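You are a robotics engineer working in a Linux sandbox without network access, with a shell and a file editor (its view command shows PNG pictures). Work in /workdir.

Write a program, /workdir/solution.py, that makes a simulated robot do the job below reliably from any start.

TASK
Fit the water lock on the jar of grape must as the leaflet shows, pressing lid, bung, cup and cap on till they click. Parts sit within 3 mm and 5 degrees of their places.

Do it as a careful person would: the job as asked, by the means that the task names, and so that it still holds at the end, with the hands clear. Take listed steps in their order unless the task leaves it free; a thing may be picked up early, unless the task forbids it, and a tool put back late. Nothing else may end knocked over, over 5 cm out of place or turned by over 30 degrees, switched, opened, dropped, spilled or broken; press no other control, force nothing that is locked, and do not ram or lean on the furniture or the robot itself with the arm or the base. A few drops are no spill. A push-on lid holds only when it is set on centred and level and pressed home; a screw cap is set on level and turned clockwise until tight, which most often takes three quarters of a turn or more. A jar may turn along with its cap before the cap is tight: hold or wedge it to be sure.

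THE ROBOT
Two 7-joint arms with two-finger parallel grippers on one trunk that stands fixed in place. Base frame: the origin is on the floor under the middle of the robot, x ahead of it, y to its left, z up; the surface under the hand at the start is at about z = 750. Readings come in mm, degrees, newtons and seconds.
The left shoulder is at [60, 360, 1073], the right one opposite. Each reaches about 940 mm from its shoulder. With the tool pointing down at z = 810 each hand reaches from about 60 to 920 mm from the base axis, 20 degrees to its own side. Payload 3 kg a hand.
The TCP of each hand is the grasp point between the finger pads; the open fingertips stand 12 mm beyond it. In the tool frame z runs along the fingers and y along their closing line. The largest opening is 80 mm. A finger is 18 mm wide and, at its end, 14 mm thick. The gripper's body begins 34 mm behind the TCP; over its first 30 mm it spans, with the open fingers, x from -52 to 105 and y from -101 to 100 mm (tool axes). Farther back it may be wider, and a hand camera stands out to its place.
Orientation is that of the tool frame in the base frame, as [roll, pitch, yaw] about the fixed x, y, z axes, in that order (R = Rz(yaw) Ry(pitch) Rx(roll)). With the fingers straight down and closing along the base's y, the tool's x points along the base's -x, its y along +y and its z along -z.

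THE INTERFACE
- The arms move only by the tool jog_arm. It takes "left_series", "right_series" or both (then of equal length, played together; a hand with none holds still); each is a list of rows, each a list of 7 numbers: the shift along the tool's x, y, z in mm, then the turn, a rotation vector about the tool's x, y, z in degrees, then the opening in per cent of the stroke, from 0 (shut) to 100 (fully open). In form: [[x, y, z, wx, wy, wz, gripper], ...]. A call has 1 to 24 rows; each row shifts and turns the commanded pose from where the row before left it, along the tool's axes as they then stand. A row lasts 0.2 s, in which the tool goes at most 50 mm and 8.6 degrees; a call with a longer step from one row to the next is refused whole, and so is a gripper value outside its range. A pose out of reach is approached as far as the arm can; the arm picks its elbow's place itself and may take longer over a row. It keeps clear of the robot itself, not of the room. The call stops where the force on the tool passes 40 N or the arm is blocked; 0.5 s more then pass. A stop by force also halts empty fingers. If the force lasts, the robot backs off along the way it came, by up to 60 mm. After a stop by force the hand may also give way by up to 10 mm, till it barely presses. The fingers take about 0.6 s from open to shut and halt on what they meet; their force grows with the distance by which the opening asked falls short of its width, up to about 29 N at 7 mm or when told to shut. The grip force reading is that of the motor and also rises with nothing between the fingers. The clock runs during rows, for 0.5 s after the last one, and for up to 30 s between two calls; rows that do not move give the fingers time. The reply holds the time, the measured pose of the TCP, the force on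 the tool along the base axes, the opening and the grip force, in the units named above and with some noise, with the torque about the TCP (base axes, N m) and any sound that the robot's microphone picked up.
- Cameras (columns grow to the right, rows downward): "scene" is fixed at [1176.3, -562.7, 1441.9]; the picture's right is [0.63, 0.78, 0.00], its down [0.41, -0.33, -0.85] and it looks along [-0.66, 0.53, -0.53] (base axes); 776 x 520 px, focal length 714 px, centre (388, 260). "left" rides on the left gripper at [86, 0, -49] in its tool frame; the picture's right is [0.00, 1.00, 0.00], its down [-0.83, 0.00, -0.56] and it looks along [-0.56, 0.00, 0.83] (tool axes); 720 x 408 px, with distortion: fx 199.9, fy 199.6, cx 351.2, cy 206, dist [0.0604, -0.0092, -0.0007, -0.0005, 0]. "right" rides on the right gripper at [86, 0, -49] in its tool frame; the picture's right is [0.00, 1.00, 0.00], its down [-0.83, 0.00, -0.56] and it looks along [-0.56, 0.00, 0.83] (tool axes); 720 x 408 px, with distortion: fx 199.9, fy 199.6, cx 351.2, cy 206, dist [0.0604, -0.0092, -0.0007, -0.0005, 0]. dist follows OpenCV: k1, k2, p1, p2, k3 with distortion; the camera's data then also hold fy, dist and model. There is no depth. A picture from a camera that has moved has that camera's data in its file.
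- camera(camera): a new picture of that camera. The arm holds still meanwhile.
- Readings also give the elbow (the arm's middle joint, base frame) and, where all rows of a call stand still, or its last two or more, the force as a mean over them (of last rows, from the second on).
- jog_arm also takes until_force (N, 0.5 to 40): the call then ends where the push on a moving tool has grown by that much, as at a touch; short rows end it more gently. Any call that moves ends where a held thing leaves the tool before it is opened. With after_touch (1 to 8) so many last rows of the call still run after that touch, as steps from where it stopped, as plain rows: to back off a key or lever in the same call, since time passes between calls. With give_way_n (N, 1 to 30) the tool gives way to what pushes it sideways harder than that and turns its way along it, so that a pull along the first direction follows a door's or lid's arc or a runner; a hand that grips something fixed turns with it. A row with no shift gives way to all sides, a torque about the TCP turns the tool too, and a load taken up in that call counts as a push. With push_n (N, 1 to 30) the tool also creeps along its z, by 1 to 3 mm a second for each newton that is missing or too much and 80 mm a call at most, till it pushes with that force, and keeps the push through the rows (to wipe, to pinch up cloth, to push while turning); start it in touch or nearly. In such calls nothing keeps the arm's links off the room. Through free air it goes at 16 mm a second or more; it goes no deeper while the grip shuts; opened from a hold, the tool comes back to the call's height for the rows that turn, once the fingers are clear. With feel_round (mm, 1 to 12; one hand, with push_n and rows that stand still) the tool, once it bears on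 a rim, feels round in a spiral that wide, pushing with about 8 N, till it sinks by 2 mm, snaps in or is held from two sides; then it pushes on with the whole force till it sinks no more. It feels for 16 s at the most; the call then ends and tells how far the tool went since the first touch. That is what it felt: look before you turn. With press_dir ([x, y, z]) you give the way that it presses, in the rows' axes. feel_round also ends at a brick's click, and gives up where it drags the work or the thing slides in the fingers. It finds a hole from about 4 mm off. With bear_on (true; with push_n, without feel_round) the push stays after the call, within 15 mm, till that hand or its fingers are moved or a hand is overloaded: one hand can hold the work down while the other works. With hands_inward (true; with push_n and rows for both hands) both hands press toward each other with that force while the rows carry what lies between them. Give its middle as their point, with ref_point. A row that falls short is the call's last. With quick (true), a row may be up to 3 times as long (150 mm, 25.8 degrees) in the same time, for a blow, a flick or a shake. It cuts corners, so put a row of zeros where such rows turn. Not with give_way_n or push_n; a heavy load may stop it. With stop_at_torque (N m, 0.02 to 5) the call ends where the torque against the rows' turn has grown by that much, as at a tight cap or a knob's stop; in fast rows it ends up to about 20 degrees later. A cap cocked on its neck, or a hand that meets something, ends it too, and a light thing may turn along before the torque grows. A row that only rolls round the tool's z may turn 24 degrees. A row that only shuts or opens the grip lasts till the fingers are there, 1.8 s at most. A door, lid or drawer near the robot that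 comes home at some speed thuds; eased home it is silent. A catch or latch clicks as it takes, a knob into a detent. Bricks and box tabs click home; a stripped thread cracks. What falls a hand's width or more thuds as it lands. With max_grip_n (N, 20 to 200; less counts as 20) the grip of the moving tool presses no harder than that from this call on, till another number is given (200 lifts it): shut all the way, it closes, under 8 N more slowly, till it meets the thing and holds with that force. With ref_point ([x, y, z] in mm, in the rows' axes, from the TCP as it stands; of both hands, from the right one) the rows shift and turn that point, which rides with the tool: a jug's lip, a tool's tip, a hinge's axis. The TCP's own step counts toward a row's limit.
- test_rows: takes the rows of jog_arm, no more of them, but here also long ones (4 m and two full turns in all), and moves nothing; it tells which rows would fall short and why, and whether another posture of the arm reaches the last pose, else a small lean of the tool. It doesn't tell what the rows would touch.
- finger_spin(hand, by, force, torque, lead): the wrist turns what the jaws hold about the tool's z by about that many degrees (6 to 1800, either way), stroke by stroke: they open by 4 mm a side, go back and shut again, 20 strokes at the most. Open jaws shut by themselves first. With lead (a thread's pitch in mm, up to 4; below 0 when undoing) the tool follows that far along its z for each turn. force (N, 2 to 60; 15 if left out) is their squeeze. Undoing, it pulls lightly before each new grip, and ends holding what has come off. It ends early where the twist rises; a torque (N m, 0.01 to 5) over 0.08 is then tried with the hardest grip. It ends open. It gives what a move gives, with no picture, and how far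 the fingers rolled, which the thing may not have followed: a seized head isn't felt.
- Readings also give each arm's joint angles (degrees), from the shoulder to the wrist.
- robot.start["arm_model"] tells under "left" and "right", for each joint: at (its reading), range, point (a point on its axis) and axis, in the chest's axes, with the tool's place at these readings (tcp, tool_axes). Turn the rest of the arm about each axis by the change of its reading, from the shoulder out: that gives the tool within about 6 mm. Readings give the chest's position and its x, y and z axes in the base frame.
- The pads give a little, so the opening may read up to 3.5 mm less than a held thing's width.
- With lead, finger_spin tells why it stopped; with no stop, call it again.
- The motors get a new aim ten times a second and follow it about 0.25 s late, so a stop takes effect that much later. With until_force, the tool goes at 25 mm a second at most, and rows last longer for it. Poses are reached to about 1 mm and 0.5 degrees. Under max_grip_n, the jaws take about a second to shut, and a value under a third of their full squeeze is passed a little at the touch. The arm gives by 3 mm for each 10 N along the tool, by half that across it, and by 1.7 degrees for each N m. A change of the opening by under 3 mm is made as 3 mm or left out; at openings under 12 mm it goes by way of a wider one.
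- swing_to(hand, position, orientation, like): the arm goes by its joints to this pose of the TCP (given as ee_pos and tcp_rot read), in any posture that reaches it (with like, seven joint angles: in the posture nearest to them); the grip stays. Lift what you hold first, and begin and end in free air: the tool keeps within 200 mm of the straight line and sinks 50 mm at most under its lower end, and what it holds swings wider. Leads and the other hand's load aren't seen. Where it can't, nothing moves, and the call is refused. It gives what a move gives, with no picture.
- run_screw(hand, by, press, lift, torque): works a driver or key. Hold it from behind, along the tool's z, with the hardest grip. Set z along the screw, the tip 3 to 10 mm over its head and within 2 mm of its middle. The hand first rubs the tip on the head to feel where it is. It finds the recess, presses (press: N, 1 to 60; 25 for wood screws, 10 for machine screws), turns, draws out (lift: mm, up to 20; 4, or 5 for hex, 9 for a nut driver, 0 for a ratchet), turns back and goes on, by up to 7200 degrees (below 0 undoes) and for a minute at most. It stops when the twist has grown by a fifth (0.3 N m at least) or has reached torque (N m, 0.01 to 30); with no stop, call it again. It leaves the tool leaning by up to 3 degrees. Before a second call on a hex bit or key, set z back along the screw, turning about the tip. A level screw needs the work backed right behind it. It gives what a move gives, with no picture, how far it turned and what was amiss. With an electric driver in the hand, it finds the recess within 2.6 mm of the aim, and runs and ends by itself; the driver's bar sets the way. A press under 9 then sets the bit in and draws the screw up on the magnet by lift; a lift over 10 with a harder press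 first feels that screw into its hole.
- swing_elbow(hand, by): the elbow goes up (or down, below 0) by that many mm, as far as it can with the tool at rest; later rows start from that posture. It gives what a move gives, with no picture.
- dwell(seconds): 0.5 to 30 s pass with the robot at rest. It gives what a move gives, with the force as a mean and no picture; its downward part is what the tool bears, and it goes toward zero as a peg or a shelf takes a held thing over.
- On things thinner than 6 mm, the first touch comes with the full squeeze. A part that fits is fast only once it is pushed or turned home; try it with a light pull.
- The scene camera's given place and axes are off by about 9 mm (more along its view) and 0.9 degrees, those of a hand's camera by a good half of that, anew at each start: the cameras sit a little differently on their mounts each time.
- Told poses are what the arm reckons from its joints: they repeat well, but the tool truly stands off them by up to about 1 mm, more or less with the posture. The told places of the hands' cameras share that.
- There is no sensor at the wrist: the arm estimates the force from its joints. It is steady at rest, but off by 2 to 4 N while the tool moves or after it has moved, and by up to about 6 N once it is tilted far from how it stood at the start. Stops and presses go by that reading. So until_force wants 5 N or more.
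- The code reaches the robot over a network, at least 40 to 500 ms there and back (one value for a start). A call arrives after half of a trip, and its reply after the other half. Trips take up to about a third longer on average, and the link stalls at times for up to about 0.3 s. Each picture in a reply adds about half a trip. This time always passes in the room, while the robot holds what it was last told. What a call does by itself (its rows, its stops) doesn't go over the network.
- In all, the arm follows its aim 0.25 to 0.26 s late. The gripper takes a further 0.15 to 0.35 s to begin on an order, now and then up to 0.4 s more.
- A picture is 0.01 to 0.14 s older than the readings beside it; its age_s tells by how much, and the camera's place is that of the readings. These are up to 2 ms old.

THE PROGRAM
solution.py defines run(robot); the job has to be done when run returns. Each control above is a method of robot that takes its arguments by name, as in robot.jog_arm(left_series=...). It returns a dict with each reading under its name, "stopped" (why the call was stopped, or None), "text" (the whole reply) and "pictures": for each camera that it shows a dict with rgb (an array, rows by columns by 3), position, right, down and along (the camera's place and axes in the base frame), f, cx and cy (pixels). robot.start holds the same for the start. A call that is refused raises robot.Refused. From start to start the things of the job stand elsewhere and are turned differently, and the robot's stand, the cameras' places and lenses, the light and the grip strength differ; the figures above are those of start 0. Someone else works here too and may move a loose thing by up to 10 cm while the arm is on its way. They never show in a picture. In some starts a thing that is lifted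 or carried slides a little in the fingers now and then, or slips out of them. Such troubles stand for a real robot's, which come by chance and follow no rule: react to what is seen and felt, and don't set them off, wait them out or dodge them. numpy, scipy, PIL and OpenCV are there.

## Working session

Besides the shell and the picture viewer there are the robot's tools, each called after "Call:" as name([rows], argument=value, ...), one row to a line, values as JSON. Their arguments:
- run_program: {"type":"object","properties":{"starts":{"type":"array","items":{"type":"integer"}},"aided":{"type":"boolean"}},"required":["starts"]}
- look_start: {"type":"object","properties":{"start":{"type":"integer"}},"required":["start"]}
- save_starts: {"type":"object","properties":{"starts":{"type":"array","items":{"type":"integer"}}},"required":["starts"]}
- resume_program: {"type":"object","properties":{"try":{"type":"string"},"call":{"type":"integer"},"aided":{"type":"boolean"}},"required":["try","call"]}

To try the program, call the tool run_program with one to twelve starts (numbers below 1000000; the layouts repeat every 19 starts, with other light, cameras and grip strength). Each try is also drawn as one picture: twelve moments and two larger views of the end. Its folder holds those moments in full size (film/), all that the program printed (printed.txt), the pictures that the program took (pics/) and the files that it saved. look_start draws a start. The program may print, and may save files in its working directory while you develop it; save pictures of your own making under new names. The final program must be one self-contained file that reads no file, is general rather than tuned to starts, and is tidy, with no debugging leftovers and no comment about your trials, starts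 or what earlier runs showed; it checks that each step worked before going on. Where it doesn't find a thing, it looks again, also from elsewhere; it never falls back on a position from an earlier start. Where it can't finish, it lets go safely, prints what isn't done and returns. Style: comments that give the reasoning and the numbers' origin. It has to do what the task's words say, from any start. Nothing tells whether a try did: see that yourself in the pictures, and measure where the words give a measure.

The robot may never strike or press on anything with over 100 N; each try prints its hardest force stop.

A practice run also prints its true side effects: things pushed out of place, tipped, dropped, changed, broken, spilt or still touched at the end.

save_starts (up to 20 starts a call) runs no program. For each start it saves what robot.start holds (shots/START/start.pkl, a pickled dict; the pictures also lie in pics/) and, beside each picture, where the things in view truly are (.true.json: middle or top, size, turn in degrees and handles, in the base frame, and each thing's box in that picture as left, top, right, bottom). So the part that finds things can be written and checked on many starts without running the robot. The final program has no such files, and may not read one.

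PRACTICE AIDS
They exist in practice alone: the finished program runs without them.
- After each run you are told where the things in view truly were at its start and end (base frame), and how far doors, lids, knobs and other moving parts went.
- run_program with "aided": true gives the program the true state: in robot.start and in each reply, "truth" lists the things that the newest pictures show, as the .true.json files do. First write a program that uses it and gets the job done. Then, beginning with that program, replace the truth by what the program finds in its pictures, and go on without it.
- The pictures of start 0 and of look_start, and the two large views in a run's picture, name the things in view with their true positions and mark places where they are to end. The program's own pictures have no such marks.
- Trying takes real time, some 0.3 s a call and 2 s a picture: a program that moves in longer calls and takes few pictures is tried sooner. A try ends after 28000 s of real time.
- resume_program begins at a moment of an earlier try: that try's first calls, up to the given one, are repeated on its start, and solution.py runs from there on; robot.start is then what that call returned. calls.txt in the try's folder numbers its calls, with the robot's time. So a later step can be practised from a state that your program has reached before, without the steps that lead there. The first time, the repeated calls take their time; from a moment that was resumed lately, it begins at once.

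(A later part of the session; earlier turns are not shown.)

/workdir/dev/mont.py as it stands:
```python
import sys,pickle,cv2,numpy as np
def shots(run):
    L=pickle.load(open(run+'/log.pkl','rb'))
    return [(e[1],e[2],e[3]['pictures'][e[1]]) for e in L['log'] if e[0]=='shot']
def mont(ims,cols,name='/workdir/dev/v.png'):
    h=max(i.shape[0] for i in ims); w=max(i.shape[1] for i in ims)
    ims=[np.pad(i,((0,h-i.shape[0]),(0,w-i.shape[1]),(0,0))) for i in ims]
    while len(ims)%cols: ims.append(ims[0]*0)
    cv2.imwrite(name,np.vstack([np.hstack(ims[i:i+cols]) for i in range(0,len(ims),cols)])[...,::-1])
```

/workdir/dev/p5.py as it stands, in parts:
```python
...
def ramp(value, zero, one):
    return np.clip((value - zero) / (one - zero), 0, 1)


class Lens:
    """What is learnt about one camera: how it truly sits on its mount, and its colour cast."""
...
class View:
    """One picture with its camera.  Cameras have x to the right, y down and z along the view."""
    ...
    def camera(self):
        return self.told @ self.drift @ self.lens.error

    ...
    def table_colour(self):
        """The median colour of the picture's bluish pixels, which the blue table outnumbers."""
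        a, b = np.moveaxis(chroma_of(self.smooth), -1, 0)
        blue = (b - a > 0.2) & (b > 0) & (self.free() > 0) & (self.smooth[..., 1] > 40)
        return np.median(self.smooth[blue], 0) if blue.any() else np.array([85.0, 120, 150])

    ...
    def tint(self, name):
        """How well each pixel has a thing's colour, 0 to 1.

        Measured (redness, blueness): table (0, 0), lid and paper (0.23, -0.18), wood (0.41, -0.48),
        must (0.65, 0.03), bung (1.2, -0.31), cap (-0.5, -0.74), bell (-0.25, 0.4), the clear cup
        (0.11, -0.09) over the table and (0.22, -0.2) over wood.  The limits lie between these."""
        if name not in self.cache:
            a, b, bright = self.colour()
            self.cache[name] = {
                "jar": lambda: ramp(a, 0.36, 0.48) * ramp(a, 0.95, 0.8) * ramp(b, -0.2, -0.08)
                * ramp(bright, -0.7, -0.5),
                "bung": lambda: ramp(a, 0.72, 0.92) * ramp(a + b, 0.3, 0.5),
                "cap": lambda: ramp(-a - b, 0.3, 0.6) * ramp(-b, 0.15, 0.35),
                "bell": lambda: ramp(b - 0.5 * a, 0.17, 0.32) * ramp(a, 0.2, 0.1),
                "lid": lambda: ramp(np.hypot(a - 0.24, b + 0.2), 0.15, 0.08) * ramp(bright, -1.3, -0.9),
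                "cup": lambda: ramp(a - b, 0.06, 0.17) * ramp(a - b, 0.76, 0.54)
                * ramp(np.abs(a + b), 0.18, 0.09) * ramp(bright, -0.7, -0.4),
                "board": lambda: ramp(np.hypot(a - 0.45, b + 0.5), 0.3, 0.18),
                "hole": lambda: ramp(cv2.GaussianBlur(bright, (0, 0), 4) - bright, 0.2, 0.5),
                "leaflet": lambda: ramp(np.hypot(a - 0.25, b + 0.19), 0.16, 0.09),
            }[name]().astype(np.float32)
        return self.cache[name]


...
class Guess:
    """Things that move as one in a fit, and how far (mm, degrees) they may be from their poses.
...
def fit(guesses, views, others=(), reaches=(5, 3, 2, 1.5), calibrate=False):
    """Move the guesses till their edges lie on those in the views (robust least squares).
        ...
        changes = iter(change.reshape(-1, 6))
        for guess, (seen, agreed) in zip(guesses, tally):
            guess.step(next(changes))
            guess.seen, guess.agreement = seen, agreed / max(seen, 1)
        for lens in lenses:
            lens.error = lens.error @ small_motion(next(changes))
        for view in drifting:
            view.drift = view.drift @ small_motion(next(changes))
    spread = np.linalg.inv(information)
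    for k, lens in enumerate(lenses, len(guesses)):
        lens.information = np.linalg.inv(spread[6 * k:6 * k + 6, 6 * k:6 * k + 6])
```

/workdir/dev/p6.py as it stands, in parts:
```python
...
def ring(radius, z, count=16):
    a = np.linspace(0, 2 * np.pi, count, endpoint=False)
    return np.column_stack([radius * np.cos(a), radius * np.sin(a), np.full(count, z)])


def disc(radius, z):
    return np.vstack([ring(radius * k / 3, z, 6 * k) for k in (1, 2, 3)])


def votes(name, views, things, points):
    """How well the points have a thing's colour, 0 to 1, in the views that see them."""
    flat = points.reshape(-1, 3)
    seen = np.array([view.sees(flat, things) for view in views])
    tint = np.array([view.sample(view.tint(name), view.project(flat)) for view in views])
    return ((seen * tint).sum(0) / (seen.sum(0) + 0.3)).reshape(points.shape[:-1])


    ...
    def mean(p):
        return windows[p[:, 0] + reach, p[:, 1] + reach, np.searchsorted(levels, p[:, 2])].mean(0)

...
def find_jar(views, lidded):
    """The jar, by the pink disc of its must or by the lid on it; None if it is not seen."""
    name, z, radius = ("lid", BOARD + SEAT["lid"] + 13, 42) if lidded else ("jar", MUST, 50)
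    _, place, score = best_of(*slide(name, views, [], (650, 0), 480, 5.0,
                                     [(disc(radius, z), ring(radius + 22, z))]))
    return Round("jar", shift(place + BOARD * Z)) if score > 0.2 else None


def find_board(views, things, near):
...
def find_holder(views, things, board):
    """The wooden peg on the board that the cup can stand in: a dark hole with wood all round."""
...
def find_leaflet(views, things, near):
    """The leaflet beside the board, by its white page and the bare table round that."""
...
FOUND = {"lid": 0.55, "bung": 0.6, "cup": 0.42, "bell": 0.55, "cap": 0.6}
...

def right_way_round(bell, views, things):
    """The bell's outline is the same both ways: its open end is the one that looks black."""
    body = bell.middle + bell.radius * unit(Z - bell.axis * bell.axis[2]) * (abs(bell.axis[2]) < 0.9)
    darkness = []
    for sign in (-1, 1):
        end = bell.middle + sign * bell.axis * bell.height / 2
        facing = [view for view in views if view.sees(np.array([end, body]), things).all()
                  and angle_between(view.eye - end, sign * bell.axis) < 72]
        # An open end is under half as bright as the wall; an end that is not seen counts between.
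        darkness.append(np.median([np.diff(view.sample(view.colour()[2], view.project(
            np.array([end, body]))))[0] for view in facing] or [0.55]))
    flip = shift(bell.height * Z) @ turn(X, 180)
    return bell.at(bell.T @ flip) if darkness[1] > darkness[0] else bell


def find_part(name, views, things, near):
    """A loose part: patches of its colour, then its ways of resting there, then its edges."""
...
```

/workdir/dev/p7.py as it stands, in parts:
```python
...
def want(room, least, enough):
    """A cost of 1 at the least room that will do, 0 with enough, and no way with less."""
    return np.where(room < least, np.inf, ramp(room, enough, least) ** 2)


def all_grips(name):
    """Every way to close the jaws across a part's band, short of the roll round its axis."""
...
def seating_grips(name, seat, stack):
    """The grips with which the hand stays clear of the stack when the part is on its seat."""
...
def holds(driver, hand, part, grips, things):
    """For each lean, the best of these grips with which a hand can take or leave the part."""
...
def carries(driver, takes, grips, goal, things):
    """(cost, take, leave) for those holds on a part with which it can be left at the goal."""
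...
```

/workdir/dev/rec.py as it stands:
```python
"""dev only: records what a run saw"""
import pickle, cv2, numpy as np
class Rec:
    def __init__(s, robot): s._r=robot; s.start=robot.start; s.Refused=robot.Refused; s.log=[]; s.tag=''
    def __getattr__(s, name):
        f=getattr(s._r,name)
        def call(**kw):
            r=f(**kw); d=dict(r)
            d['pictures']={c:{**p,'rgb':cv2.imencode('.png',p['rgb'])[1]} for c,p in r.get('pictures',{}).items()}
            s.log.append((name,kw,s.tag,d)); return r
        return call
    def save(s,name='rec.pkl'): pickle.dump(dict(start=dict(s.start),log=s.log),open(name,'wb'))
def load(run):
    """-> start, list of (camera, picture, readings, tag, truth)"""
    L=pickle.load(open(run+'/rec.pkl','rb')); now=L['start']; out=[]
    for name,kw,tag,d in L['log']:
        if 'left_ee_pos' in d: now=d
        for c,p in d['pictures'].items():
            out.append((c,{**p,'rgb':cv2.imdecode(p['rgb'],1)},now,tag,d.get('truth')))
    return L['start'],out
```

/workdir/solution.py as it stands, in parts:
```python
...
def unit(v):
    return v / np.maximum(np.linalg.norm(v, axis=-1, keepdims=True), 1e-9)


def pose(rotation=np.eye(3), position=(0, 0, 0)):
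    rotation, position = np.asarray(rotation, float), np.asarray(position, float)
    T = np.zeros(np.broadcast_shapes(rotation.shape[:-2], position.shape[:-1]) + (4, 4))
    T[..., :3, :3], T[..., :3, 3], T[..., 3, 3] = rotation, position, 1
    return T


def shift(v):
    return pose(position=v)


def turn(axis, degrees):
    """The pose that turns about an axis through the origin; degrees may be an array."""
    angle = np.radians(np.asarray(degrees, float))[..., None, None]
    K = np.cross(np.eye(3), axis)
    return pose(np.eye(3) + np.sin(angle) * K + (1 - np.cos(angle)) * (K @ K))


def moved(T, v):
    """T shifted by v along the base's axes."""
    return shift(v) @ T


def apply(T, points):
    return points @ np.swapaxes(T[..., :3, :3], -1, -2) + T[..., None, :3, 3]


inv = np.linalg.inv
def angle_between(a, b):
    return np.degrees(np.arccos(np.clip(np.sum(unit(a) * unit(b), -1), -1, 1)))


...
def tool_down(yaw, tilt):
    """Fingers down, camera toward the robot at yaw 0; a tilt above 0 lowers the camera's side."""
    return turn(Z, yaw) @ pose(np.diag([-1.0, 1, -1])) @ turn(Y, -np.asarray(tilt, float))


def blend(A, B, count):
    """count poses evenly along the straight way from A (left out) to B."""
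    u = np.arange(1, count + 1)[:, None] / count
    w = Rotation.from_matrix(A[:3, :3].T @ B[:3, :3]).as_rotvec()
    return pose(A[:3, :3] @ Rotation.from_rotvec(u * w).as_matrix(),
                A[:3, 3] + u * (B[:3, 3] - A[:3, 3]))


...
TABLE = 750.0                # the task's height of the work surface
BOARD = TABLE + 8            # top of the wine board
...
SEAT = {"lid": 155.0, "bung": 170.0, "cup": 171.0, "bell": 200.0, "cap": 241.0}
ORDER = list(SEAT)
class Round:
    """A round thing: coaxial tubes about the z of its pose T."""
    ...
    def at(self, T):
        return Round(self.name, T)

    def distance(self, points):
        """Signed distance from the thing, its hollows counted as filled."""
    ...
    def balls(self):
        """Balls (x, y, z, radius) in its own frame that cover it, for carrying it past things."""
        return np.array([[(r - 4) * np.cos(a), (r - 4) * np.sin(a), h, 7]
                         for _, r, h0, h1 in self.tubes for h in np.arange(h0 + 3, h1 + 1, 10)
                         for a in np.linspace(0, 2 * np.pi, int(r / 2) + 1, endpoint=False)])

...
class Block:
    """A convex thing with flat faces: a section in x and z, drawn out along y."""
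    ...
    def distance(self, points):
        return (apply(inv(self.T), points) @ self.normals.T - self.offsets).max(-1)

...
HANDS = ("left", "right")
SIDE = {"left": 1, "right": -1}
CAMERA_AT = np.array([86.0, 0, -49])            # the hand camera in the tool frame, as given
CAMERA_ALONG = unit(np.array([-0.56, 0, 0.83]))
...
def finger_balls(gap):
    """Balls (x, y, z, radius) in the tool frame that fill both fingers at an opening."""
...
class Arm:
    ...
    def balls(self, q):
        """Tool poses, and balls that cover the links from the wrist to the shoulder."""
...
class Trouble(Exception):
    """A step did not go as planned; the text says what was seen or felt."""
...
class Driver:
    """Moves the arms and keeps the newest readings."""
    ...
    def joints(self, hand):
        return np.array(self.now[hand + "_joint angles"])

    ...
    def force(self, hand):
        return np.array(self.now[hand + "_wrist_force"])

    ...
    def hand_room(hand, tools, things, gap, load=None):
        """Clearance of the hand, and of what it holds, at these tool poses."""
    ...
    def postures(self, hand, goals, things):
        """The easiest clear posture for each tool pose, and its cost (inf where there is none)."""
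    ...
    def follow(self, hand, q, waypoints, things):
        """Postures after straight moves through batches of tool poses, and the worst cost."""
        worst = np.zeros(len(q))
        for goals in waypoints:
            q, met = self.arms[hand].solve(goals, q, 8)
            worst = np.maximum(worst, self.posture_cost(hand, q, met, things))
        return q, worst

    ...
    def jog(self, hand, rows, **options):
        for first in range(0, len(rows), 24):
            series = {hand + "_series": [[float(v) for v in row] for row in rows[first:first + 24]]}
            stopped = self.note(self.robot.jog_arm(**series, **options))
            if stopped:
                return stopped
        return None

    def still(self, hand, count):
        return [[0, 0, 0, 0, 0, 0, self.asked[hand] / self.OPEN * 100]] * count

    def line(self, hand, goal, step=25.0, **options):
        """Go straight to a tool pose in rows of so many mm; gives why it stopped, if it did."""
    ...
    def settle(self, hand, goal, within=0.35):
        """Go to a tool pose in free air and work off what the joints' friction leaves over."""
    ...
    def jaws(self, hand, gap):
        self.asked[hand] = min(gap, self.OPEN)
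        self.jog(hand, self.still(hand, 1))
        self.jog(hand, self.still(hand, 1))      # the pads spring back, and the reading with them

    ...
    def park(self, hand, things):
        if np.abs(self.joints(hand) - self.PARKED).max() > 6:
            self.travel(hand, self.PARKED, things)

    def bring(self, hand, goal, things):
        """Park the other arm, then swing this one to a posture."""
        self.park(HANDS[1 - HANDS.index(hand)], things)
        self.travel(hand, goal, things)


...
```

```bash
cd /workdir/dev; python - <<'E'
s=open('p5.py').read()
s=s.replace('''    spread = np.linalg.inv(information)
    for k, lens in enumerate(lenses, len(guesses)):
        lens.information = np.linalg.inv(spread[6 * k:6 * k + 6, 6 * k:6 * k + 6])
''','''    # The models are not exact, so a camera is never taken as known better than this.
    floor = np.diag(np.repeat([0.5, np.radians(0.1)], 3) ** 2)
    for k, lens in enumerate(lenses, len(guesses)):
        lens.information = inv(inv(information)[6 * k:6 * k + 6, 6 * k:6 * k + 6] + floor)
''')
s=s.replace('''                "hole": lambda''','''                "table": lambda: ramp(np.hypot(a, b), 0.22, 0.12) * ramp(bright, -0.9, -0.6),
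                "hole": lambda''')
open('p5.py','w').write(s)
s=open('p6.py').read()
s=s.replace('''def right_way_round(''','''# A part's lean when it lies on flat ground, and the middle of the length on which it then bears.
LYING = {"bung": (72, 12), "cup": (90, 52), "bell": (90, 20)}


def laid(part, lean, ground):
    """The part turned the shortest way to a lean and set on level ground."""
    hinge = unit(np.cross(Z, part.axis) + 1e-9 * Y)
    part = part.at(shift(part.middle) @ turn(hinge, lean - angle_between(part.axis, Z))
                   @ shift(-part.middle) @ part.T)
    return part.at(moved(part.T, (ground - part.lowest()) * Z))


def at_rest(part, board):
    """Where a part can only rest flat, that tells its lean and height better than pictures do."""
    lean = angle_between(part.axis, Z)
    if lean < 15 or lean > 174:
        flat, foot = 180 * (lean > 90), apply(part.T, ring(part.radius, part.height / 2))
    elif part.name in LYING and abs(lean - LYING[part.name][0]) < 8:
        flat, middle = LYING[part.name]
        foot = apply(part.T, np.outer([0, 2 * middle], Z))
        foot = np.linspace(*foot) if part.name != "cup" else np.linspace(*foot)[12:-12]
    else:
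        return part
    outside = board.distance(np.vstack([foot.mean(0), foot]) * [1, 1, 0] + (BOARD - 4) * Z)
    ground = BOARD if outside[0] < -2 else TABLE if outside.min() > 0 else np.inf
    return laid(part, flat, ground) if abs(part.lowest() - ground) < 5 else part


def right_way_round(''')
open('p6.py','w').write(s)
E
cat > p8.py <<'E'
# ------------------------------------------------------------------------------------- the job

# Nothing on the table stands higher than the leaflet, so the survey keeps over this roof.
ROOF = Block("roof", shift([700, 0, TABLE]), [(500, 275), (-500, 275), (-500, 0), (500, 0)], 2400)
# Survey views for the left hand, as the eye's place from the jar and the tool's yaw; the right
# hand's are mirrored.  They go round the jar, so that nothing stays behind it.
SURVEY = (((-150, 100, 1140), 0), ((-10, 240, 1130), -80), ((120, 70, 1140), -160))
BELL_RISE = 30.0             # the bell is let go at most this far over its seat


def other(hand):
    return HANDS[1 - HANDS.index(hand)]


class Job:
    def __init__(self, robot):
        self.robot, self.driver = robot, Driver(robot)
        self.lenses = {hand: Lens() for hand in HANDS}
        self.first = {name: View(picture, Lens()) for name, picture in robot.start["pictures"].items()}
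        self.mounts = {hand: inv(self.first[hand].told) @ self.driver.tool(hand) for hand in HANDS}
        self.things = {}                         # each thing by its name, as last seen
        self.home = []                           # the parts that are fitted
        self.views = []                          # the newest survey

    # -- what is where
    def around(self, *left_out):
        return [thing for name, thing in self.things.items() if name not in left_out]

    def seat(self, name, rise=0.0):
        return Round(name, moved(self.things["jar"].T, (SEAT[name] + rise) * Z))

    def stack(self):
        """The jar and what is fixed on it; the bell is loose."""
        return [self.things["jar"]] + [self.seat(name) for name in self.home if name != "bell"]

    def stack_guess(self, mm):
        return Guess(self.stack(), (mm, mm, 0.4), 0.15)

    def keep_stack(self, guess):
        self.things["jar"] = Round("jar", shift([*guess.things[-1].middle[:2], BOARD]))
        self.things.update({name: self.seat(name) for name in self.home})

    # -- looking
    def look(self, hand):
        view = View(self.robot.camera(camera=hand)["pictures"][hand], self.lenses[hand],
                    gap=self.driver.gap(hand))
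        view.tool = view.told @ self.mounts[hand]
        return view

    def look_from(self, hand, eyes, target, yaw, things):
        """A picture of the target from the first of the eyes that the arm reaches with ease."""
        driver = self.driver
        yaws, tilts = (a.ravel() for a in np.meshgrid(np.arange(-180, 180, 20), np.arange(-50, 41, 10)))
        for eye in eyes:
            tools = tool_down(yaw + yaws, tilts)
            tools[:, :3, 3] = eye - tools[:, :3, :3] @ CAMERA_AT
            # The picture is freest a little above its middle, away from the fingers.
            off = angle_between(unit(target - eye) @ tools[:, :3, :3], CAMERA_ALONG + [0.15, 0, 0.1])
            fit_for_it = (off < 25) & (driver.hand_room(hand, tools, things, driver.OPEN) > 10)
            if fit_for_it.any():
                q, cost = driver.postures(hand, tools[fit_for_it], things)
                cost += (off[fit_for_it] / 20) ** 2 + np.abs(yaws[fit_for_it]) / 40
                if cost.min() < 6:
                    driver.bring(hand, q[cost.argmin()], things)
                    driver.jaws(hand, driver.OPEN)
                    return [self.look(hand)]
        return []

    def survey(self, centre):
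        views = []
        for hand in HANDS:
            if self.driver.load[hand] is None:
                mirror = np.array([1, SIDE[hand], 1])
                for eye, yaw in SURVEY:
                    eyes = [centre + eye * mirror - back * X for back in (0, 50, 100, 150)]
                    views += self.look_from(hand, eyes, centre + mirror * [0, 60, TABLE],
                                            SIDE[hand] * yaw, [ROOF])
        for lens in self.lenses.values():
            own = [view.table_colour() for view in views if view.lens is lens]
            if lens.table_colour is None and own:
                lens.table_colour = np.median(own, 0)
        return views

    def take_stock(self):
        """Find everything afresh; for what is missing, look again from further to the sides."""
        jar = self.things.get("jar") or find_jar(list(self.first.values()), False)
        centre = np.array([650.0, 0, 0]) if jar is None else jar.middle * [1, 1, 0]
        held = [load.name for load in self.driver.load.values() if load is not None]
        wanted = ["jar", "board"] + [name for name in ORDER if name not in self.home + held]
        self.views = []
        for aside in (0, 200, -200):
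            self.views += self.survey(centre + aside * Y)
            self.things = {}
            self.find_all(wanted[2:])
            missing = [name for name in wanted if name not in self.things]
            if not missing:
                return
        if set(missing) & set(wanted[:2] if held else wanted[:3]):
            raise Trouble("not found: " + ", ".join(missing))

    def find_all(self, loose):
        views, things = self.views, self.things
        jar = find_jar(views, "lid" in self.home)
        board = jar and find_board(views, [jar], jar.middle)
        if not board:
            return
        things["jar"] = jar
        # The jar and the board are large and plain: they set the cameras right for all the rest.
        stack, board = self.stack_guess(10), Guess([board], (10, 10, 0.3), (0.1, 0.1, 3))
        fit([stack, board], views, reaches=(12, 9, 6, 4, 3, 2), calibrate=True)
        self.keep_stack(stack)
        tall = self.stack()
        leaflet = find_leaflet(views, tall, jar.middle)
        if leaflet:
            guess = Guess([leaflet], (8, 8, 0.5), (0.3, 0.3, 3))
            fit([guess], views, tall, (6, 4, 3, 2))
            things["leaflet"] = guess.things[0]
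            tall += guess.things
        things["board"] = board.things[0]
        parts = [find_part(name, views, tall, jar.middle) for name in loose]
        guesses = [Guess([at_rest(part, things["board"])], (3, 3, 1), (2, 2, 4)) for part in parts if part]
        fit([stack, board] + guesses, views, tall[len(stack.things):], (3, 2, 1.5), calibrate=True)
        self.keep_stack(stack)
        things["board"] = board.things[0]
        things.update({g.things[0].name: at_rest(g.things[0], things["board"]) for g in guesses})
        holder = find_holder(views, tall, things["board"])
        if holder:
            things["holder"] = holder

    # -- planning
    def direct_carries(self, part):
        """Ways to take the part as it lies and to seat it with the same grasp, the best first."""
        name = part.name
        goal = self.seat(name, BELL_RISE * (name == "bell"))
        grips = seating_grips(name, goal, self.stack())
        takes = [hold for hand in HANDS for hold in holds(self.driver, hand, part, grips, self.around(name))]
        return carries(self.driver, takes, grips, goal, self.around(name))

    def free_places(self, part):
        """Poses in which the part could rest on bare ground with room all round, the best first."""
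        board, jar = self.things["board"], self.things["jar"]
        spots = np.array([jar.middle * [1, 1, 0] + [x, y, BOARD - 4]
                          for x in range(-300, 151, 25) for y in range(-400, 401, 25)])
        size = np.hypot(part.radius, part.height / 2)
        rims = spots[:, None] + ring(size + 12, 0)
        on_board = (board.distance(rims) < 0).all(1)
        spots[:, 2] = np.where(on_board, BOARD, TABLE)
        others = self.around(part.name, "board")
        bare = np.where(on_board, *(votes(ground, self.views, self.stack(), spots[:, None] + disc(size + 12, 0))
                                    .mean(1) for ground in ("board", "table")))
        room = np.min([thing.distance(spots + 20 * Z) - (50 if thing.middle[2] > 800 else 0)
                       for thing in others], 0)
        cost = (2 * want(room, size + 15, size + 70) + np.abs(spots[:, 0] - 580) / 150
                + np.linalg.norm(spots - part.middle, axis=1) / 300)
        cost[(bare < 0.6) | (~on_board & (board.distance(spots + 4 * Z) < size + 25))] = np.inf
        lying = part.name in LYING and angle_between(part.axis, Z) > 45
        for _ in range(4):
            if np.isfinite(cost.min()):
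                spot = spots[cost.argmin()]
                cost[np.linalg.norm(spots - spot, axis=1) < 80] = np.inf
                # With its top toward the robot, a lying part is the easiest to take for seating.
                for yaw in (180, 135, 225, 90, 270) if lying else (0,):
                    way = Round(part.name, turn(Z, yaw) @ turn(Y, LYING[part.name][0] * lying if lying else 0))
                    yield way.at(moved(way.T, [*(spot - way.middle)[:2], spot[2] - way.lowest()]))

    def better_place(self, part, takes, grips, cost_now):
        """(take, leave, place) that moves the part to where it is easier to take; else None."""
        best = None
        for place in itertools.islice(self.free_places(part), 12):
            moves = carries(self.driver, takes, grips, place, self.around(part.name))
            then = moves and self.direct_carries(place)
            # A second handling has to be worth its own risk.
            if then and max(moves[0][0], then[0][0]) + 1.5 < cost_now:
                cost_now, best = max(moves[0][0], then[0][0]) + 1.5, (*moves[0][1:], place)
                if cost_now < min(take.cost for take in takes) + 3:
                    break
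        return best

    # -- taking and leaving
    def measure_loose(self, name, views):
        """Fit a loose part to close pictures; it may have been moved since it was last seen."""
        guess = Guess([self.things[name]], (3, 3, 1), (2, 2, 4))
        fit([guess], views, self.around(name, "board"), (7, 5, 3, 2))
        if guess.agreement < 0.7 * FOUND[name] or np.linalg.norm(guess.change[:3]) > 7:
            raise Trouble(f"the {name} is not where it was seen")
        self.things[name] = at_rest(guess.things[0], self.things["board"])

    def take(self, name, hold):
        driver, hand = self.driver, hold.hand
        grip = inv(self.things[name].T) @ hold.tool
        driver.bring(hand, hold.above, self.around())
        driver.jaws(hand, hold.opening)
        for height in (22, 0):
            self.measure_loose(name, [self.look(hand)])
            if driver.line(hand, moved(self.things[name].T @ grip, height * Z), 5, until_force=8):
                raise Trouble(f"the fingers met something on their way to the {name}")
        driver.settle(hand, self.things[name].T @ grip)
        self.measure_loose(name, [self.look(hand)])
        driver.jaws(hand, 0)
        self.check_grip(hand, name)
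        # The jaws draw the part's axis into the plane midway between them.
        part = self.things.pop(name)
        T = inv(driver.tool(hand)) @ part.T
        axis, band = unit(T[:3, 2] * [1, 0, 1]), np.clip(grip[2, 3], *BAND[name][1:3])
        foot = (T[:3, 3] + band * T[:3, 2]) * [1, 0, 1] - band * axis
        driver.load[hand] = part.at(pose(np.column_stack([np.cross(Y, axis), Y, axis]), foot))
        driver.line(hand, moved(driver.tool(hand), APPROACH * Z), 12)
        self.measure_held(hand, self.look(hand))

    def check_grip(self, hand, name):
        # The pads give by about 1 mm.
        if abs(self.driver.gap(hand) + 1 - 2 * BAND[name][0]) > 3:
            self.driver.load[hand] = None
            raise Trouble(f"the jaws read {self.driver.gap(hand):.0f} mm: they don't hold the {name}")

    def held_guess(self, part):
        """A held part can slide and turn between the pads, but not out of their middle plane."""
        return Guess([part], (2.5, 0.3, 2.5), (0.3, 4, 0.3), held=True)

    def measure_held(self, hand, view):
        """Fit the held part to a picture; gives how far it is from where it was thought to be."""
        part = self.driver.load[hand]
        self.check_grip(hand, part.name)
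        guess = self.held_guess(part)
        fit([guess], [view], reaches=(8, 5, 3, 2))
        if guess.agreement < 0.7 * FOUND[part.name]:
            raise Trouble(f"the {part.name} is not seen as it should be in the hand")
        self.driver.load[hand] = guess.things[0]
        return np.abs(apply(guess.things[0].T, part.balls()[:, :3]) - apply(part.T, part.balls()[:, :3])).max()

    def tool_for(self, hand, goal, like):
        """The tool pose that puts the held part at the goal, rolled as near to a pose as can be."""
        tools = goal.T @ turn(Z, np.arange(0, 360, 0.5)) @ inv(self.driver.load[hand].T)
        return tools[np.sum(tools[:, :3, :3] * like[:3, :3], (1, 2)).argmax()]

    def let_go(self, hand, name):
        driver = self.driver
        driver.jaws(hand, 2 * BAND[name][0] + 9)
        driver.load[hand] = None
        driver.line(hand, moved(driver.tool(hand), APPROACH * Z), 12)

    def put_down(self, place, hold):
        driver, hand = self.driver, hold.hand
        driver.bring(hand, hold.above, self.around())
        self.measure_held(hand, self.look(hand))
        tool = self.tool_for(hand, place, hold.tool)
        if not driver.line(hand, moved(tool, 10 * Z), 12, until_force=8):
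            driver.line(hand, moved(tool, -1 * Z), 1.5, until_force=5)
        self.things[place.name] = place
        self.let_go(hand, place.name)

    # -- fitting
    def aim(self, name, hold):
        """Measure the held part and the stack in the same pictures, so that the camera's own
        error drops out; ends just over the seat, and gives the tool pose for the part at home."""
        driver, hand = self.driver, hold.hand
        driver.bring(hand, hold.above, self.around())
        driver.jaws(hand, 0)
        top = max(thing.T[2, 3] + thing.height for thing in self.stack())
        entry = top - self.seat(name).T[2, 3]
        above = driver.tool(hand)
        # The first picture is taken from further over the jar, where the part hides less of it.
        toward = -unit(above[:3, :3] @ CAMERA_AT * [1, 1, 0])
        stops = [moved(above, by * toward) for by in (45, 25)]
        stops = [T for T in stops if self.reaches(hand, T)][:1]
        views = []
        for stop in stops + [None, None]:
            if stop is None:
                rise = entry + (7 if views[len(stops):] else 25)
                stop = self.tool_for(hand, self.seat(name, rise), hold.tool)
            driver.settle(hand, stop, 1.0)
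            view = self.look(hand)
            slid = self.measure_held(hand, view) > 2.5
            views = [view] if slid else views + [view]
            stack, held = self.stack_guess(3), self.held_guess(driver.load[hand])
            fit([stack], [view], [driver.load[hand].at(view.tool @ driver.load[hand].T)], (9, 6, 4, 3, 2))
            if stack.seen > 25 and stack.agreement < 0.35:
                raise Trouble("the jar is not where it was seen")
            fit([stack, held], views, reaches=(3, 2, 1.5), calibrate=True)
            self.keep_stack(stack)
            driver.load[hand] = held.things[0]
        tool = self.tool_for(hand, self.seat(name), hold.tool)
        driver.settle(hand, moved(tool, (entry + 4) * Z))
        return tool, entry

    def reaches(self, hand, tool):
        """Whether the hand can go straight to a pose nearby, clear of everything."""
        driver = self.driver
        way = blend(driver.tool(hand), tool, 4)
        return (np.isfinite(driver.follow(hand, driver.joints(hand)[None], way[:, None], self.around())[1][0])
                and driver.hand_room(hand, way, self.around(), driver.gap(hand), driver.load[hand]).min() > 6)

    def press(self, hand, newtons, rows):
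        driver = self.driver
        down = (-Z @ driver.tool(hand)[:3, :3]).tolist()
        driver.jog(hand, driver.still(hand, rows), push_n=newtons, press_dir=down)

    def press_home(self, name, hold):
        driver, hand = self.driver, hold.hand
        tool, entry = self.aim(name, hold)
        driver.heard = ""
        driver.line(hand, moved(tool, -1 * Z), 2, until_force=6)
        print(name, 'touch', (driver.tool(hand) - tool)[:3, 3].round(1), driver.force(hand), driver.heard)
        for newtons in (16, 24, 30):
            if "snap" not in driver.heard:
                self.press(hand, newtons, 8)
                print(name, newtons, (driver.tool(hand) - tool)[:3, 3].round(1), driver.force(hand), driver.heard)
        clicked = "snap" in driver.heard
        self.let_go(hand, name)
        if not clicked:
            raise Trouble(f"the {name} did not click")

    def drop_in(self, name, hold):
        driver, hand = self.driver, hold.hand
        tool, entry = self.aim(name, hold)
        fingers = finger_balls(driver.gap(hand))
        lowest = (apply(tool, fingers[:, :3])[:, 2] - fingers[:, 3]).min()
        rim = self.seat("cup").T[2, 3] + self.seat("cup").height
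        tool = moved(tool, max(0, rim + 2 - lowest) * Z)
        if driver.line(hand, tool, 3, until_force=5):
            raise Trouble("the bell met something on its way into the cup")
        driver.settle(hand, tool)
        self.let_go(hand, name)

    def inspect(self, name, hand):
        """Two close looks from different sides; gives how far (mm, degrees) the part is from home."""
        seat = self.seat(name)
        top = seat.T[:3, 3] + max(seat.height, 52 * (name == "bell")) * Z
        views = []
        for yaw in (0, -70 * SIDE[hand]):
            eyes = [top + turn(Z, yaw)[:3, :3] @ [-back, 0, up] for back, up in
                    ((45 if name == "bell" else 80, 110), (60 if name == "bell" else 110, 150))]
            views += self.look_from(hand, eyes, top, yaw, self.around() + [seat])
        stack, part = self.stack_guess(3), Guess([seat], 3, 3)
        fit([stack, part], views, reaches=(6, 4, 3, 2, 1.5))
        self.keep_stack(stack)
        print(name, 'inspect', len(views), (part.things[0].middle - self.seat(name).middle).round(1), angle_between(part.things[0].axis, Z).round(1), round(part.agreement, 2), round(stack.agreement, 2))

    def fit_part(self, name):
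        """One go at a part: seat it, or first move it to where it can be taken for that."""
        part = self.things[name]
        ways = self.direct_carries(part)
        cost = ways[0][0] if ways else np.inf
        if cost > 4.5:
            grips = all_grips(name)
            takes = [hold for hand in HANDS for hold in holds(self.driver, hand, part, grips, self.around(name))]
            move = takes and self.better_place(part, takes, grips, cost)
            if move:
                print(f"Moving the {name} to where it is easier to take.")
                self.take(name, move[0])
                self.put_down(move[2], move[1])
                return self.take_stock()
        if not ways:
            raise Trouble(f"no hand can take the {name} where it lies")
        _, take, leave = ways[0]
        print(name, take.hand, round(cost, 1), take.lean)
        self.take(name, take)
        (self.drop_in if name == "bell" else self.press_home)(name, leave)
        self.inspect(name, take.hand)
        self.home.append(name)
        self.things[name] = self.seat(name)
        print(f"The {name} is fitted.")

    def recover(self):
        driver = self.driver
        for hand in HANDS:
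            if driver.load[hand] is None and driver.tool(hand)[2, 3] < 1080:
                driver.jaws(hand, max(driver.asked[hand], driver.gap(hand) + 8))
                driver.line(hand, moved(driver.tool(hand), APPROACH * Z), 12)
        self.take_stock()

    def run(self):
        self.take_stock()
        for _ in range(12):
            if len(self.home) == len(ORDER):
                break
            try:
                self.fit_part(ORDER[len(self.home)])
            except Trouble as trouble:
                print(f"Trouble: {trouble}.")
                if any(self.driver.load.values()):
                    return
                self.recover()
        for hand in HANDS:
            self.driver.park(hand, self.around())


def run(robot):
    Job(robot).run()
E
cat > x_rec.py <<'E'


import sys; sys.path.insert(0,'/workdir/dev')
from rec import Rec
_run = run
def run(robot):
    robot = Rec(robot)
    try: _run(robot)
    finally: robot.save()
E
cat > build.sh <<'E'
#!/bin/sh
# build.sh dev -> with recorder; build.sh -> final
cd /workdir/dev
python - "$1" <<'P'
import sys,glob
s='\n\n\n'.join(open(f).read().strip('\n') for f in sorted(glob.glob('p[0-9].py')))+'\n'
if sys.argv[1]=='dev': s+=open('x_rec.py').read()
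open('/workdir/solution.py','w').write(s)
compile(s,'solution.py','exec')
P
E
chmod +x build.sh; ./build.sh dev; wc -l ../solution.py
```

```text
1582 ../solution.py
```

Call:
run_program(starts=[47], aided=true)

```text
start 47: the program crashed; ended at 394 s after 284 calls; force stops 0; side effects: none; picture: runs/010_start47/film.png
truly, at the start (base frame, mm): water lock bell middle [533.0, 112.0, 778.0], turned 51.0 degrees; collared lid middle [678.0, 160.0, 772.0], turned -85.0 degrees; rubber bung middle [609.0, -167.0, 771.0], turned -22.0 degrees; water lock cup middle [759.0, -168.0, 779.0], turned -175.0 degrees; vented cap middle [523.0, -122.0, 763.0], turned -142.0 degrees; jar of grape must middle [680.0, -25.0, 840.0], turned -90.0 degrees; wine board middle [660.0, -25.0, 768.0], turned -90.0 degrees; water lock leaflet middle [934.0, 276.0, 883.0], turned -93.0 degrees
truly, at the end (base frame, mm): water lock bell middle [533.0, 112.0, 778.0], turned 51.0 degrees; collared lid middle [680.0, -25.0, 928.0], turned -147.0 degrees; rubber bung middle [593.0, -74.0, 771.0], turned -28.0 degrees; water lock cup middle [756.0, -168.0, 779.0], turned 168.0 degrees; vented cap middle [523.0, -122.0, 763.0], turned -142.0 degrees; jar of grape must middle [680.0, -25.0, 840.0], turned -90.0 degrees; wine board middle [660.0, -25.0, 768.0], turned -90.0 degrees
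ble: the jaws read 28 mm: they don't hold the bung.
bung right 1.4 0.0
Trouble: the jaws read 27 mm: they don't hold the bung.
bung right 1.4 0.0
Trouble: the jaws read 27 mm: they don't hold the bung.
bung right 1.4 0.0
Trouble: the bung is not where it was seen.
bung left 2.8 30.0
Trouble: the jaws read 28 mm: they don't hold the bung.
Traceback (most recent call last):
  File "solution.py", line 1562, in run
    self.fit_part(ORDER[len(self.home)])
    ~~~~~~~~~~~~~^^^^^^^^^^^^^^^^^^^^^^^
  File "solution.py", line 1541, in fit_part
    self.take(name, take)
    ~~~~~~~~~^^^^^^^^^^^^
  File "solution.py", line 1384, in take
    self.check_grip(hand, name)
    ~~~~~~~~~~~~~~~^^^^^^^^^^^^
  File "solution.py", line 1398, in check_grip
    raise Trouble(f"the jaws read {self.driver.gap(hand):.0f} mm: they don't hold the {name}")
<run_path>.Trouble: the jaws read 28 mm: they don't hold the bung

During handling of the above exception, another exception occurred:

Traceback (most recent call last):
  File "solution.py", line 1581, in run
    try: _run(robot)
         ~~~~^^^^^^^
  File "solution.py", line 1573, in run
    Job(robot).run()
    ~~~~~~~~~~~~~~^^
  File "solution.py", line 1567, in run
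    self.recover()
    ~~~~~~~~~~~~^^
  File "solution.py", line 1554, in recover
    self.take_stock()
    ~~~~~~~~~~~~~~~^^
  File "solution.py", line 1276, in take_stock
    self.views += self.survey(centre + aside * Y)
                  ~~~~~~~~~~~^^^^^^^^^^^^^^^^^^^^
  File "solution.py", line 1260, in survey
    views += self.look_from(hand, eyes, centre + mirror * [0, 60, TABLE],
             ~~~~~~~~~~~~~~^^^^^^^^^^^^^^^^^^^^^^^^^^^^^^^^^^^^^^^^^^^^^^
  File "solution.py", line 1248, in look_from
    driver.bring(hand, q[cost.argmin()], things)
    ~~~~~~~~~~~~^^^^^^^^^^^^^^^^^^^^^^^^^^^^^^^^
  File "solution.py", line 591, in bring
    self.travel(hand, goal, things)
    ~~~~~~~~~~~^^^^^^^^^^^^^^^^^^^^
  File "solution.py", line 568, in travel
    corners = self.find_way(hand, goal, things)
  File "solution.py", line 563, in find_way
    raise Trouble(f"the {hand} arm has no clear way")
<run_path>.Trouble: the left arm has no clear way
```

```bash
cd /workdir/runs/010_start47; head -20 printed.txt; python - <<'E'
import pickle,numpy as np
L=pickle.load(open('rec.pkl','rb'))
k=0
for i,(n,kw,tag,d) in enumerate(L['log']):
    if n=='jog_arm':
        h='left' if 'left_series' in kw else 'right'; r=kw[h+'_series']
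        if r[0][6]==0 and len(r)==1 and not any(r[0][:6]):
            print(i,h,d[h+'_ee_pos'],d[h+'_finger_gap'],d[h+'_finger_force'],d['time_s']); k+=1
            if k>9: break
E
```

```text
lid left 0.4 0.0
lid touch [1.1 0.7 2.7] [1.  1.4 2. ] 
lid 16 [1.6 0.9 1.4] [ 0.   4.  15.1] heard: snap
lid inspect 2 [-0.8  1.  -0.5] 0.7 0.76 0.0
The lid is fitted.
bung right 1.4 0.0
Trouble: the jaws read 28 mm: they don't hold the bung.
bung right 1.4 0.0
Trouble: the jaws read 27 mm: they don't hold the bung.
bung right 1.4 0.0
Trouble: the jaws read 27 mm: they don't hold the bung.
bung right 1.4 0.0
Trouble: the bung is not where it was seen.
bung left 2.8 30.0
Trouble: the jaws read 28 mm: they don't hold the bung.
Traceback (most recent call last):
  File "solution.py", line 1562, in run
    self.fit_part(ORDER[len(self.home)])
    ~~~~~~~~~~~~~^^^^^^^^^^^^^^^^^^^^^^^
  File "solution.py", line 1541, in fit_part
43 left [677.5, 162.0, 786.1] 36.7 34.1 60.5
44 left [677.5, 162.0, 786.1] 36.7 34.0 61.4
49 left [679.6, -24.9, 996.1] 36.7 34.1 67.6
50 left [679.6, -24.8, 996.0] 36.7 33.5 68.5
89 right [608.7, -168.1, 787.2] 27.6 31.5 115.3
90 right [608.8, -168.1, 787.2] 27.6 32.0 116.2
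136 right [609.1, -167.9, 786.9] 27.3 34.2 184.2
137 right [609.1, -167.9, 786.9] 27.3 34.2 185.1
185 right [609.0, -167.2, 786.4] 27.3 34.1 253.3
186 right [609.0, -167.2, 786.4] 27.3 33.9 254.2
```

```bash
cd /workdir; python - <<'E'
import pickle,numpy as np
for run in ('003_start4','004_start15','005_start15'):
    L=pickle.load(open(f'runs/{run}/log.pkl','rb')); print(run)
    last=None
    for e in L['log']:
        d=[x for x in e if isinstance(x,dict) and 'left_ee_pos' in x]
        if not d: continue
        d=d[0]
        for h in ('left','right'):
            g=d[h+'_finger_gap']
            if 24<g<35.5 and (last is None or abs(g-last)>.3): print('  ',h,d[h+'_ee_pos'],g,d[h+'_finger_force'],d['time_s']); last=g
L=pickle.load(open('runs/010_start47/rec.pkl','rb')); last={}
for i,(n,kw,tag,d) in enumerate(L['log']):
    for t in d.get('truth') or []:
        k=t['name']; v=(t['centre'],t['yaw'],t['tilt'])
        if k in last and last[k]!=v and 'lid' not in k: print(i,n,k,v)
        last[k]=v
E
cat dev/base.py | head -60
```

```text
003_start4
004_start15
   right [718.8, -210.5, 786.1] 27.7 31.8 63.7
   right [619.3, -25.5, 980.0] 30.1 34.1 72.0
   right [620.2, -24.3, 979.4] 33.0 32.8 73.1
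005_start15
43 jog_arm water lock cup ([758.0, -168.0, 779.0], 168.0, 90)
44 jog_arm water lock cup ([756.0, -168.0, 779.0], 168.0, 90)
89 jog_arm rubber bung ([609.0, -167.0, 771.0], -23.0, 0)
136 jog_arm rubber bung ([609.0, -167.0, 771.0], -24.0, 0)
185 jog_arm rubber bung ([609.0, -167.0, 771.0], -25.0, 0)
222 swing_to rubber bung ([606.0, -150.0, 771.0], -25.0, 0)
223 jog_arm rubber bung ([593.0, -75.0, 771.0], -29.0, 0)
279 jog_arm rubber bung ([593.0, -74.0, 771.0], -28.0, 1)
281 jog_arm rubber bung ([593.0, -74.0, 771.0], -28.0, 0)
import numpy as np, pickle, time
from scipy.spatial.transform import Rotation as Rot
def rpy(a): return Rot.from_euler('xyz', a, degrees=True).as_matrix()
def unit(v): v=np.asarray(v,float); return v/np.linalg.norm(v)
def tool(yaw=0., tilt=0.):
    """yaw 0: tool x along -X. tilt>0: fingers swing toward -toolx (away from camera)"""
    return Rot.from_euler('z',yaw,degrees=True).as_matrix()@np.diag([-1.,1,-1])@Rot.from_euler('y',-tilt,degrees=True).as_matrix()
class Bot:
    def __init__(s, robot):
        s.r=robot; s.last=robot.start; s.log=[]
        s.grip={h:100. if robot.start[h+'_finger_gap']>79 else robot.start[h+'_finger_gap']/0.8 for h in('left','right')}
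    def pose(s,h): return np.array(s.last[h+'_ee_pos']), rpy(s.last[h+'_tcp_rot'])
    def rows(s,h,p,R,step=45.,turn=8.,grip=None,p0=None,R0=None):
        if p0 is None: p0,R0=s.pose(h)
        p=np.asarray(p,float)
        w=Rot.from_matrix(R0.T@R).as_rotvec()
        n=max(1,int(np.ceil(max(np.linalg.norm(p-p0)/step,np.degrees(np.linalg.norm(w))/turn))))
        g=s.grip[h] if grip is None else grip
        out=[]
        for i in range(n):
            Ri=R0@Rot.from_rotvec(w*i/n).as_matrix()
            out.append([*map(float,Ri.T@(p-p0)/n),*map(float,np.degrees(w)/n),float(g)])
        return out
    def jog(s,h,rows,**kw):
        for i in range(0,len(rows),24):
            s.last=s.r.jog_arm(**{h+'_series':rows[i:i+24]},**kw)
            if s.last['stopped']: break
        s.grip[h]=rows[-1][6]
        s.log.append(('jog',h,{k:v for k,v in s.last.items() if k!='pictures'}))
        return s.last
    def move(s,h,p,R=None,step=45.,turn=8.,grip=None,**kw):
        if R is None: R=s.pose(h)[1]
        return s.jog(h,s.rows(h,p,R,step,turn,grip),**kw)
    def setgrip(s,h,g,**kw):
        return s.jog(h,[[0,0,0,0,0,0,g]],**kw)
    def shot(s,cam,tag=''):
        r=s.r.camera(camera=cam)
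        s.log.append(('shot',cam,tag,dict(r)))
        return r
    def save(s,name='log.pkl'):
        pickle.dump(dict(start=dict(s.r.start),log=s.log),open(name,'wb'))

def rot_axis(a, ang):
    """a (3,), ang (N,) rad -> (N,3,3)"""
    K=np.array([[0,-a[2],a[1]],[a[2],0,-a[0]],[-a[1],a[0],0]])
    return np.eye(3)+np.sin(ang)[:,None,None]*K+(1-np.cos(ang))[:,None,None]*(K@K)
class Kin:
    def __init__(s,start,h):
        m=start['arm_model'][h]; C=np.array(start['chest axes']).T; c=np.array(start['chest position'])
        C=np.eye(3); c=np.round(c)
        s.at=np.array(m['at']); s.lo,s.hi=np.array(m['range']).T
        s.pt=np.array(m['point'])@C.T+c; s.ax=np.array(m['axis'])@C.T; s.ax/=np.linalg.norm(s.ax,axis=1)[:,None]
        s.tcp=C@m['tcp']+c; s.R0=Rot.from_matrix(C@np.array(m['tool_axes']).T).as_matrix()
    def fk(s,q):
        q=np.atleast_2d(q); N=len(q); R=np.tile(np.eye(3),(N,1,1)); t=np.zeros((N,3)); P=[];A=[]
        for j in range(7):
            P.append(R@s.pt[j]+t); A.append(R@s.ax[j])
            R=R@rot_axis(s.ax[j],np.radians(q[:,j]-s.at[j])); t=P[-1]-R@s.pt[j]
        return R@s.tcp+t, R@s.R0, np.stack(P,1), np.stack(A,1)
    def ik(s,p,R,q,it=40,rest=None):
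```

View /workdir/runs/010_start47/film.png

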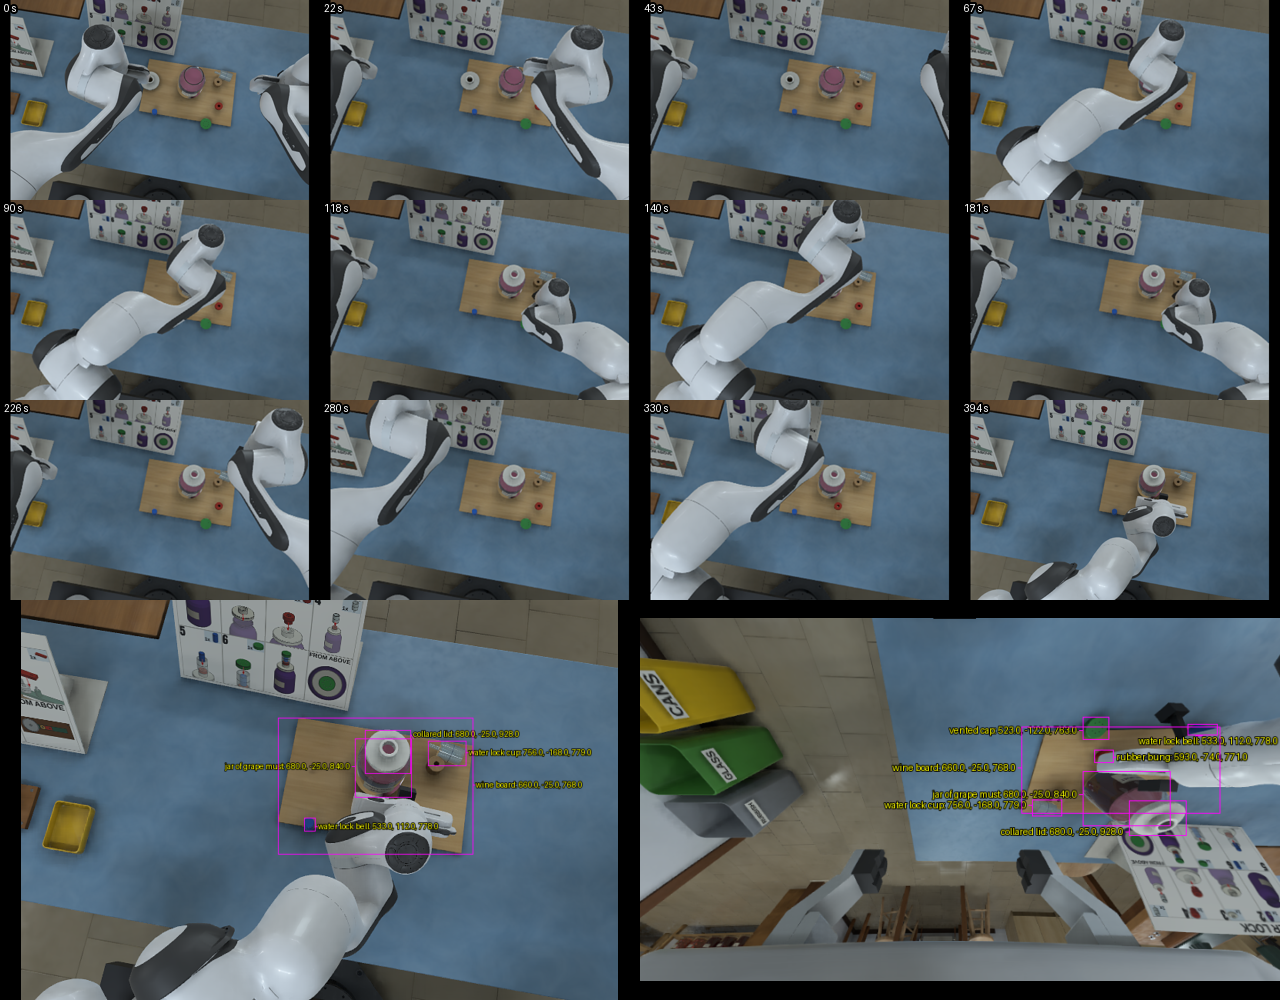

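```bash
cd /workdir; python - <<'E'
import pickle,numpy as np,sys
sys.path.insert(0,'dev')
from mont import mont
L=pickle.load(open(f'runs/004_start15/log.pkl','rb')); ims=[]; t=0
for e in L['log']:
    if e[0]=='jog':
        d=e[2]; h=e[1]; t=d['time_s']
        if 60<t<95: print('  ',h,d[h+'_ee_pos'],d[h+'_finger_gap'],d[h+'_finger_force'],t,d[h+'_wrist_force'])
    elif e[0]=='shot' and 60<t<85 and e[1]=='right':
        print('shot',e[2]); ims.append(e[3]['pictures'][e[1]]['rgb'][120:400,200:500])
mont([np.repeat(np.repeat(i,1,0),1,1) for i in ims],4)
E
sed -n 1,200p runs/004_start15/solution.py 2>/dev/null | grep -n -i -A8 bung | head -40; ls runs/004_start15
```

```text
   right [719.6, -209.1, 786.4] 56.2 0.1 60.7 [2.3, 0.0, 1.0]
   right [719.5, -210.7, 786.3] 56.2 0.1 61.8 [1.4, -0.6, -2.3]
   right [718.8, -210.5, 786.1] 27.7 31.8 63.7 [0.6, -0.4, -1.5]
shot bung
   right [718.1, -210.6, 999.9] 27.7 31.5 66.1 [0.2, -0.4, -0.5]
   right [719.0, -209.8, 999.6] 27.7 30.9 67.1 [0.2, -0.1, -2.0]
   right [619.9, -25.6, 1000.4] 27.7 31.9 68.9 [2.1, -1.8, -0.9]
   right [620.6, -24.4, 1000.0] 27.7 31.6 70.1 [1.1, -1.6, -0.2]
shot bung
   right [619.3, -25.5, 980.0] 30.1 34.1 72.0 [1.7, -1.2, 0.6]
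   right [620.2, -24.3, 979.4] 33.0 32.8 73.1 [0.9, -1.5, -0.5]
shot bung
   right [620.4, -25.0, 957.7] 33.0 33.2 77.1 [1.2, 0.2, 1.5]
   right [620.6, -24.9, 957.5] 33.0 33.2 79.7 [0.2, -0.4, 6.0]
   right [620.7, -24.9, 957.4] 33.0 33.3 81.3 [-1.2, -1.3, 9.2]
   right [621.1, -24.5, 957.3] 33.0 33.5 82.9 [-2.8, -2.6, 14.8]
   right [621.1, -24.5, 957.2] 33.0 32.8 84.5 [-1.4, -1.5, 17.5]
   right [621.0, -24.8, 955.8] 33.0 33.0 86.1 [-3.4, -3.2, 21.1]
   right [621.3, -24.4, 954.3] 33.0 32.8 87.7 [-3.2, -3.2, 24.5]
   right [621.5, -24.2, 954.2] 33.0 33.1 89.3 [-4.9, -4.4, 30.2]
   right [621.4, -24.3, 954.1] 55.8 0.2 92.4 [2.0, 0.1, -0.4]
   right [620.1, -25.3, 1002.9] 55.8 0.1 93.6 [0.6, -2.1, -0.9]
   right [619.5, -24.7, 1020.2] 55.8 0.0 94.6 [1.3, 0.1, -0.6]
28:    bung=T['rubber bung']; R=tool(60)
29:    go(h,at(bung,1020),R); go(h,at(bung,840),R); b.shot(h,'bung'); go(h,at(bung,786),R); b.setgrip(h,0); brief(b,h,'grip'); b.shot(h,'bung')
30:    go(h,at(bung,1000),R); go(h,at(jar,1000),R); b.shot(h,'bung'); b.shot('left','bung');go(h,at(jar,980),R); b.shot(h,'bung')
31:    press(h,'rubber bung')
32:    b.setgrip(h,70); go(h,at(jar,1020),R); truth(b,'rubber bung'); b.shot(h,'bung'); b.shot('left','bung')
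33-    go(h,[500,-400,1100],tool(0))
34-    b.save()
calls.txt
film
film.png
log.pkl
pics
printed.txt
solution.py
```

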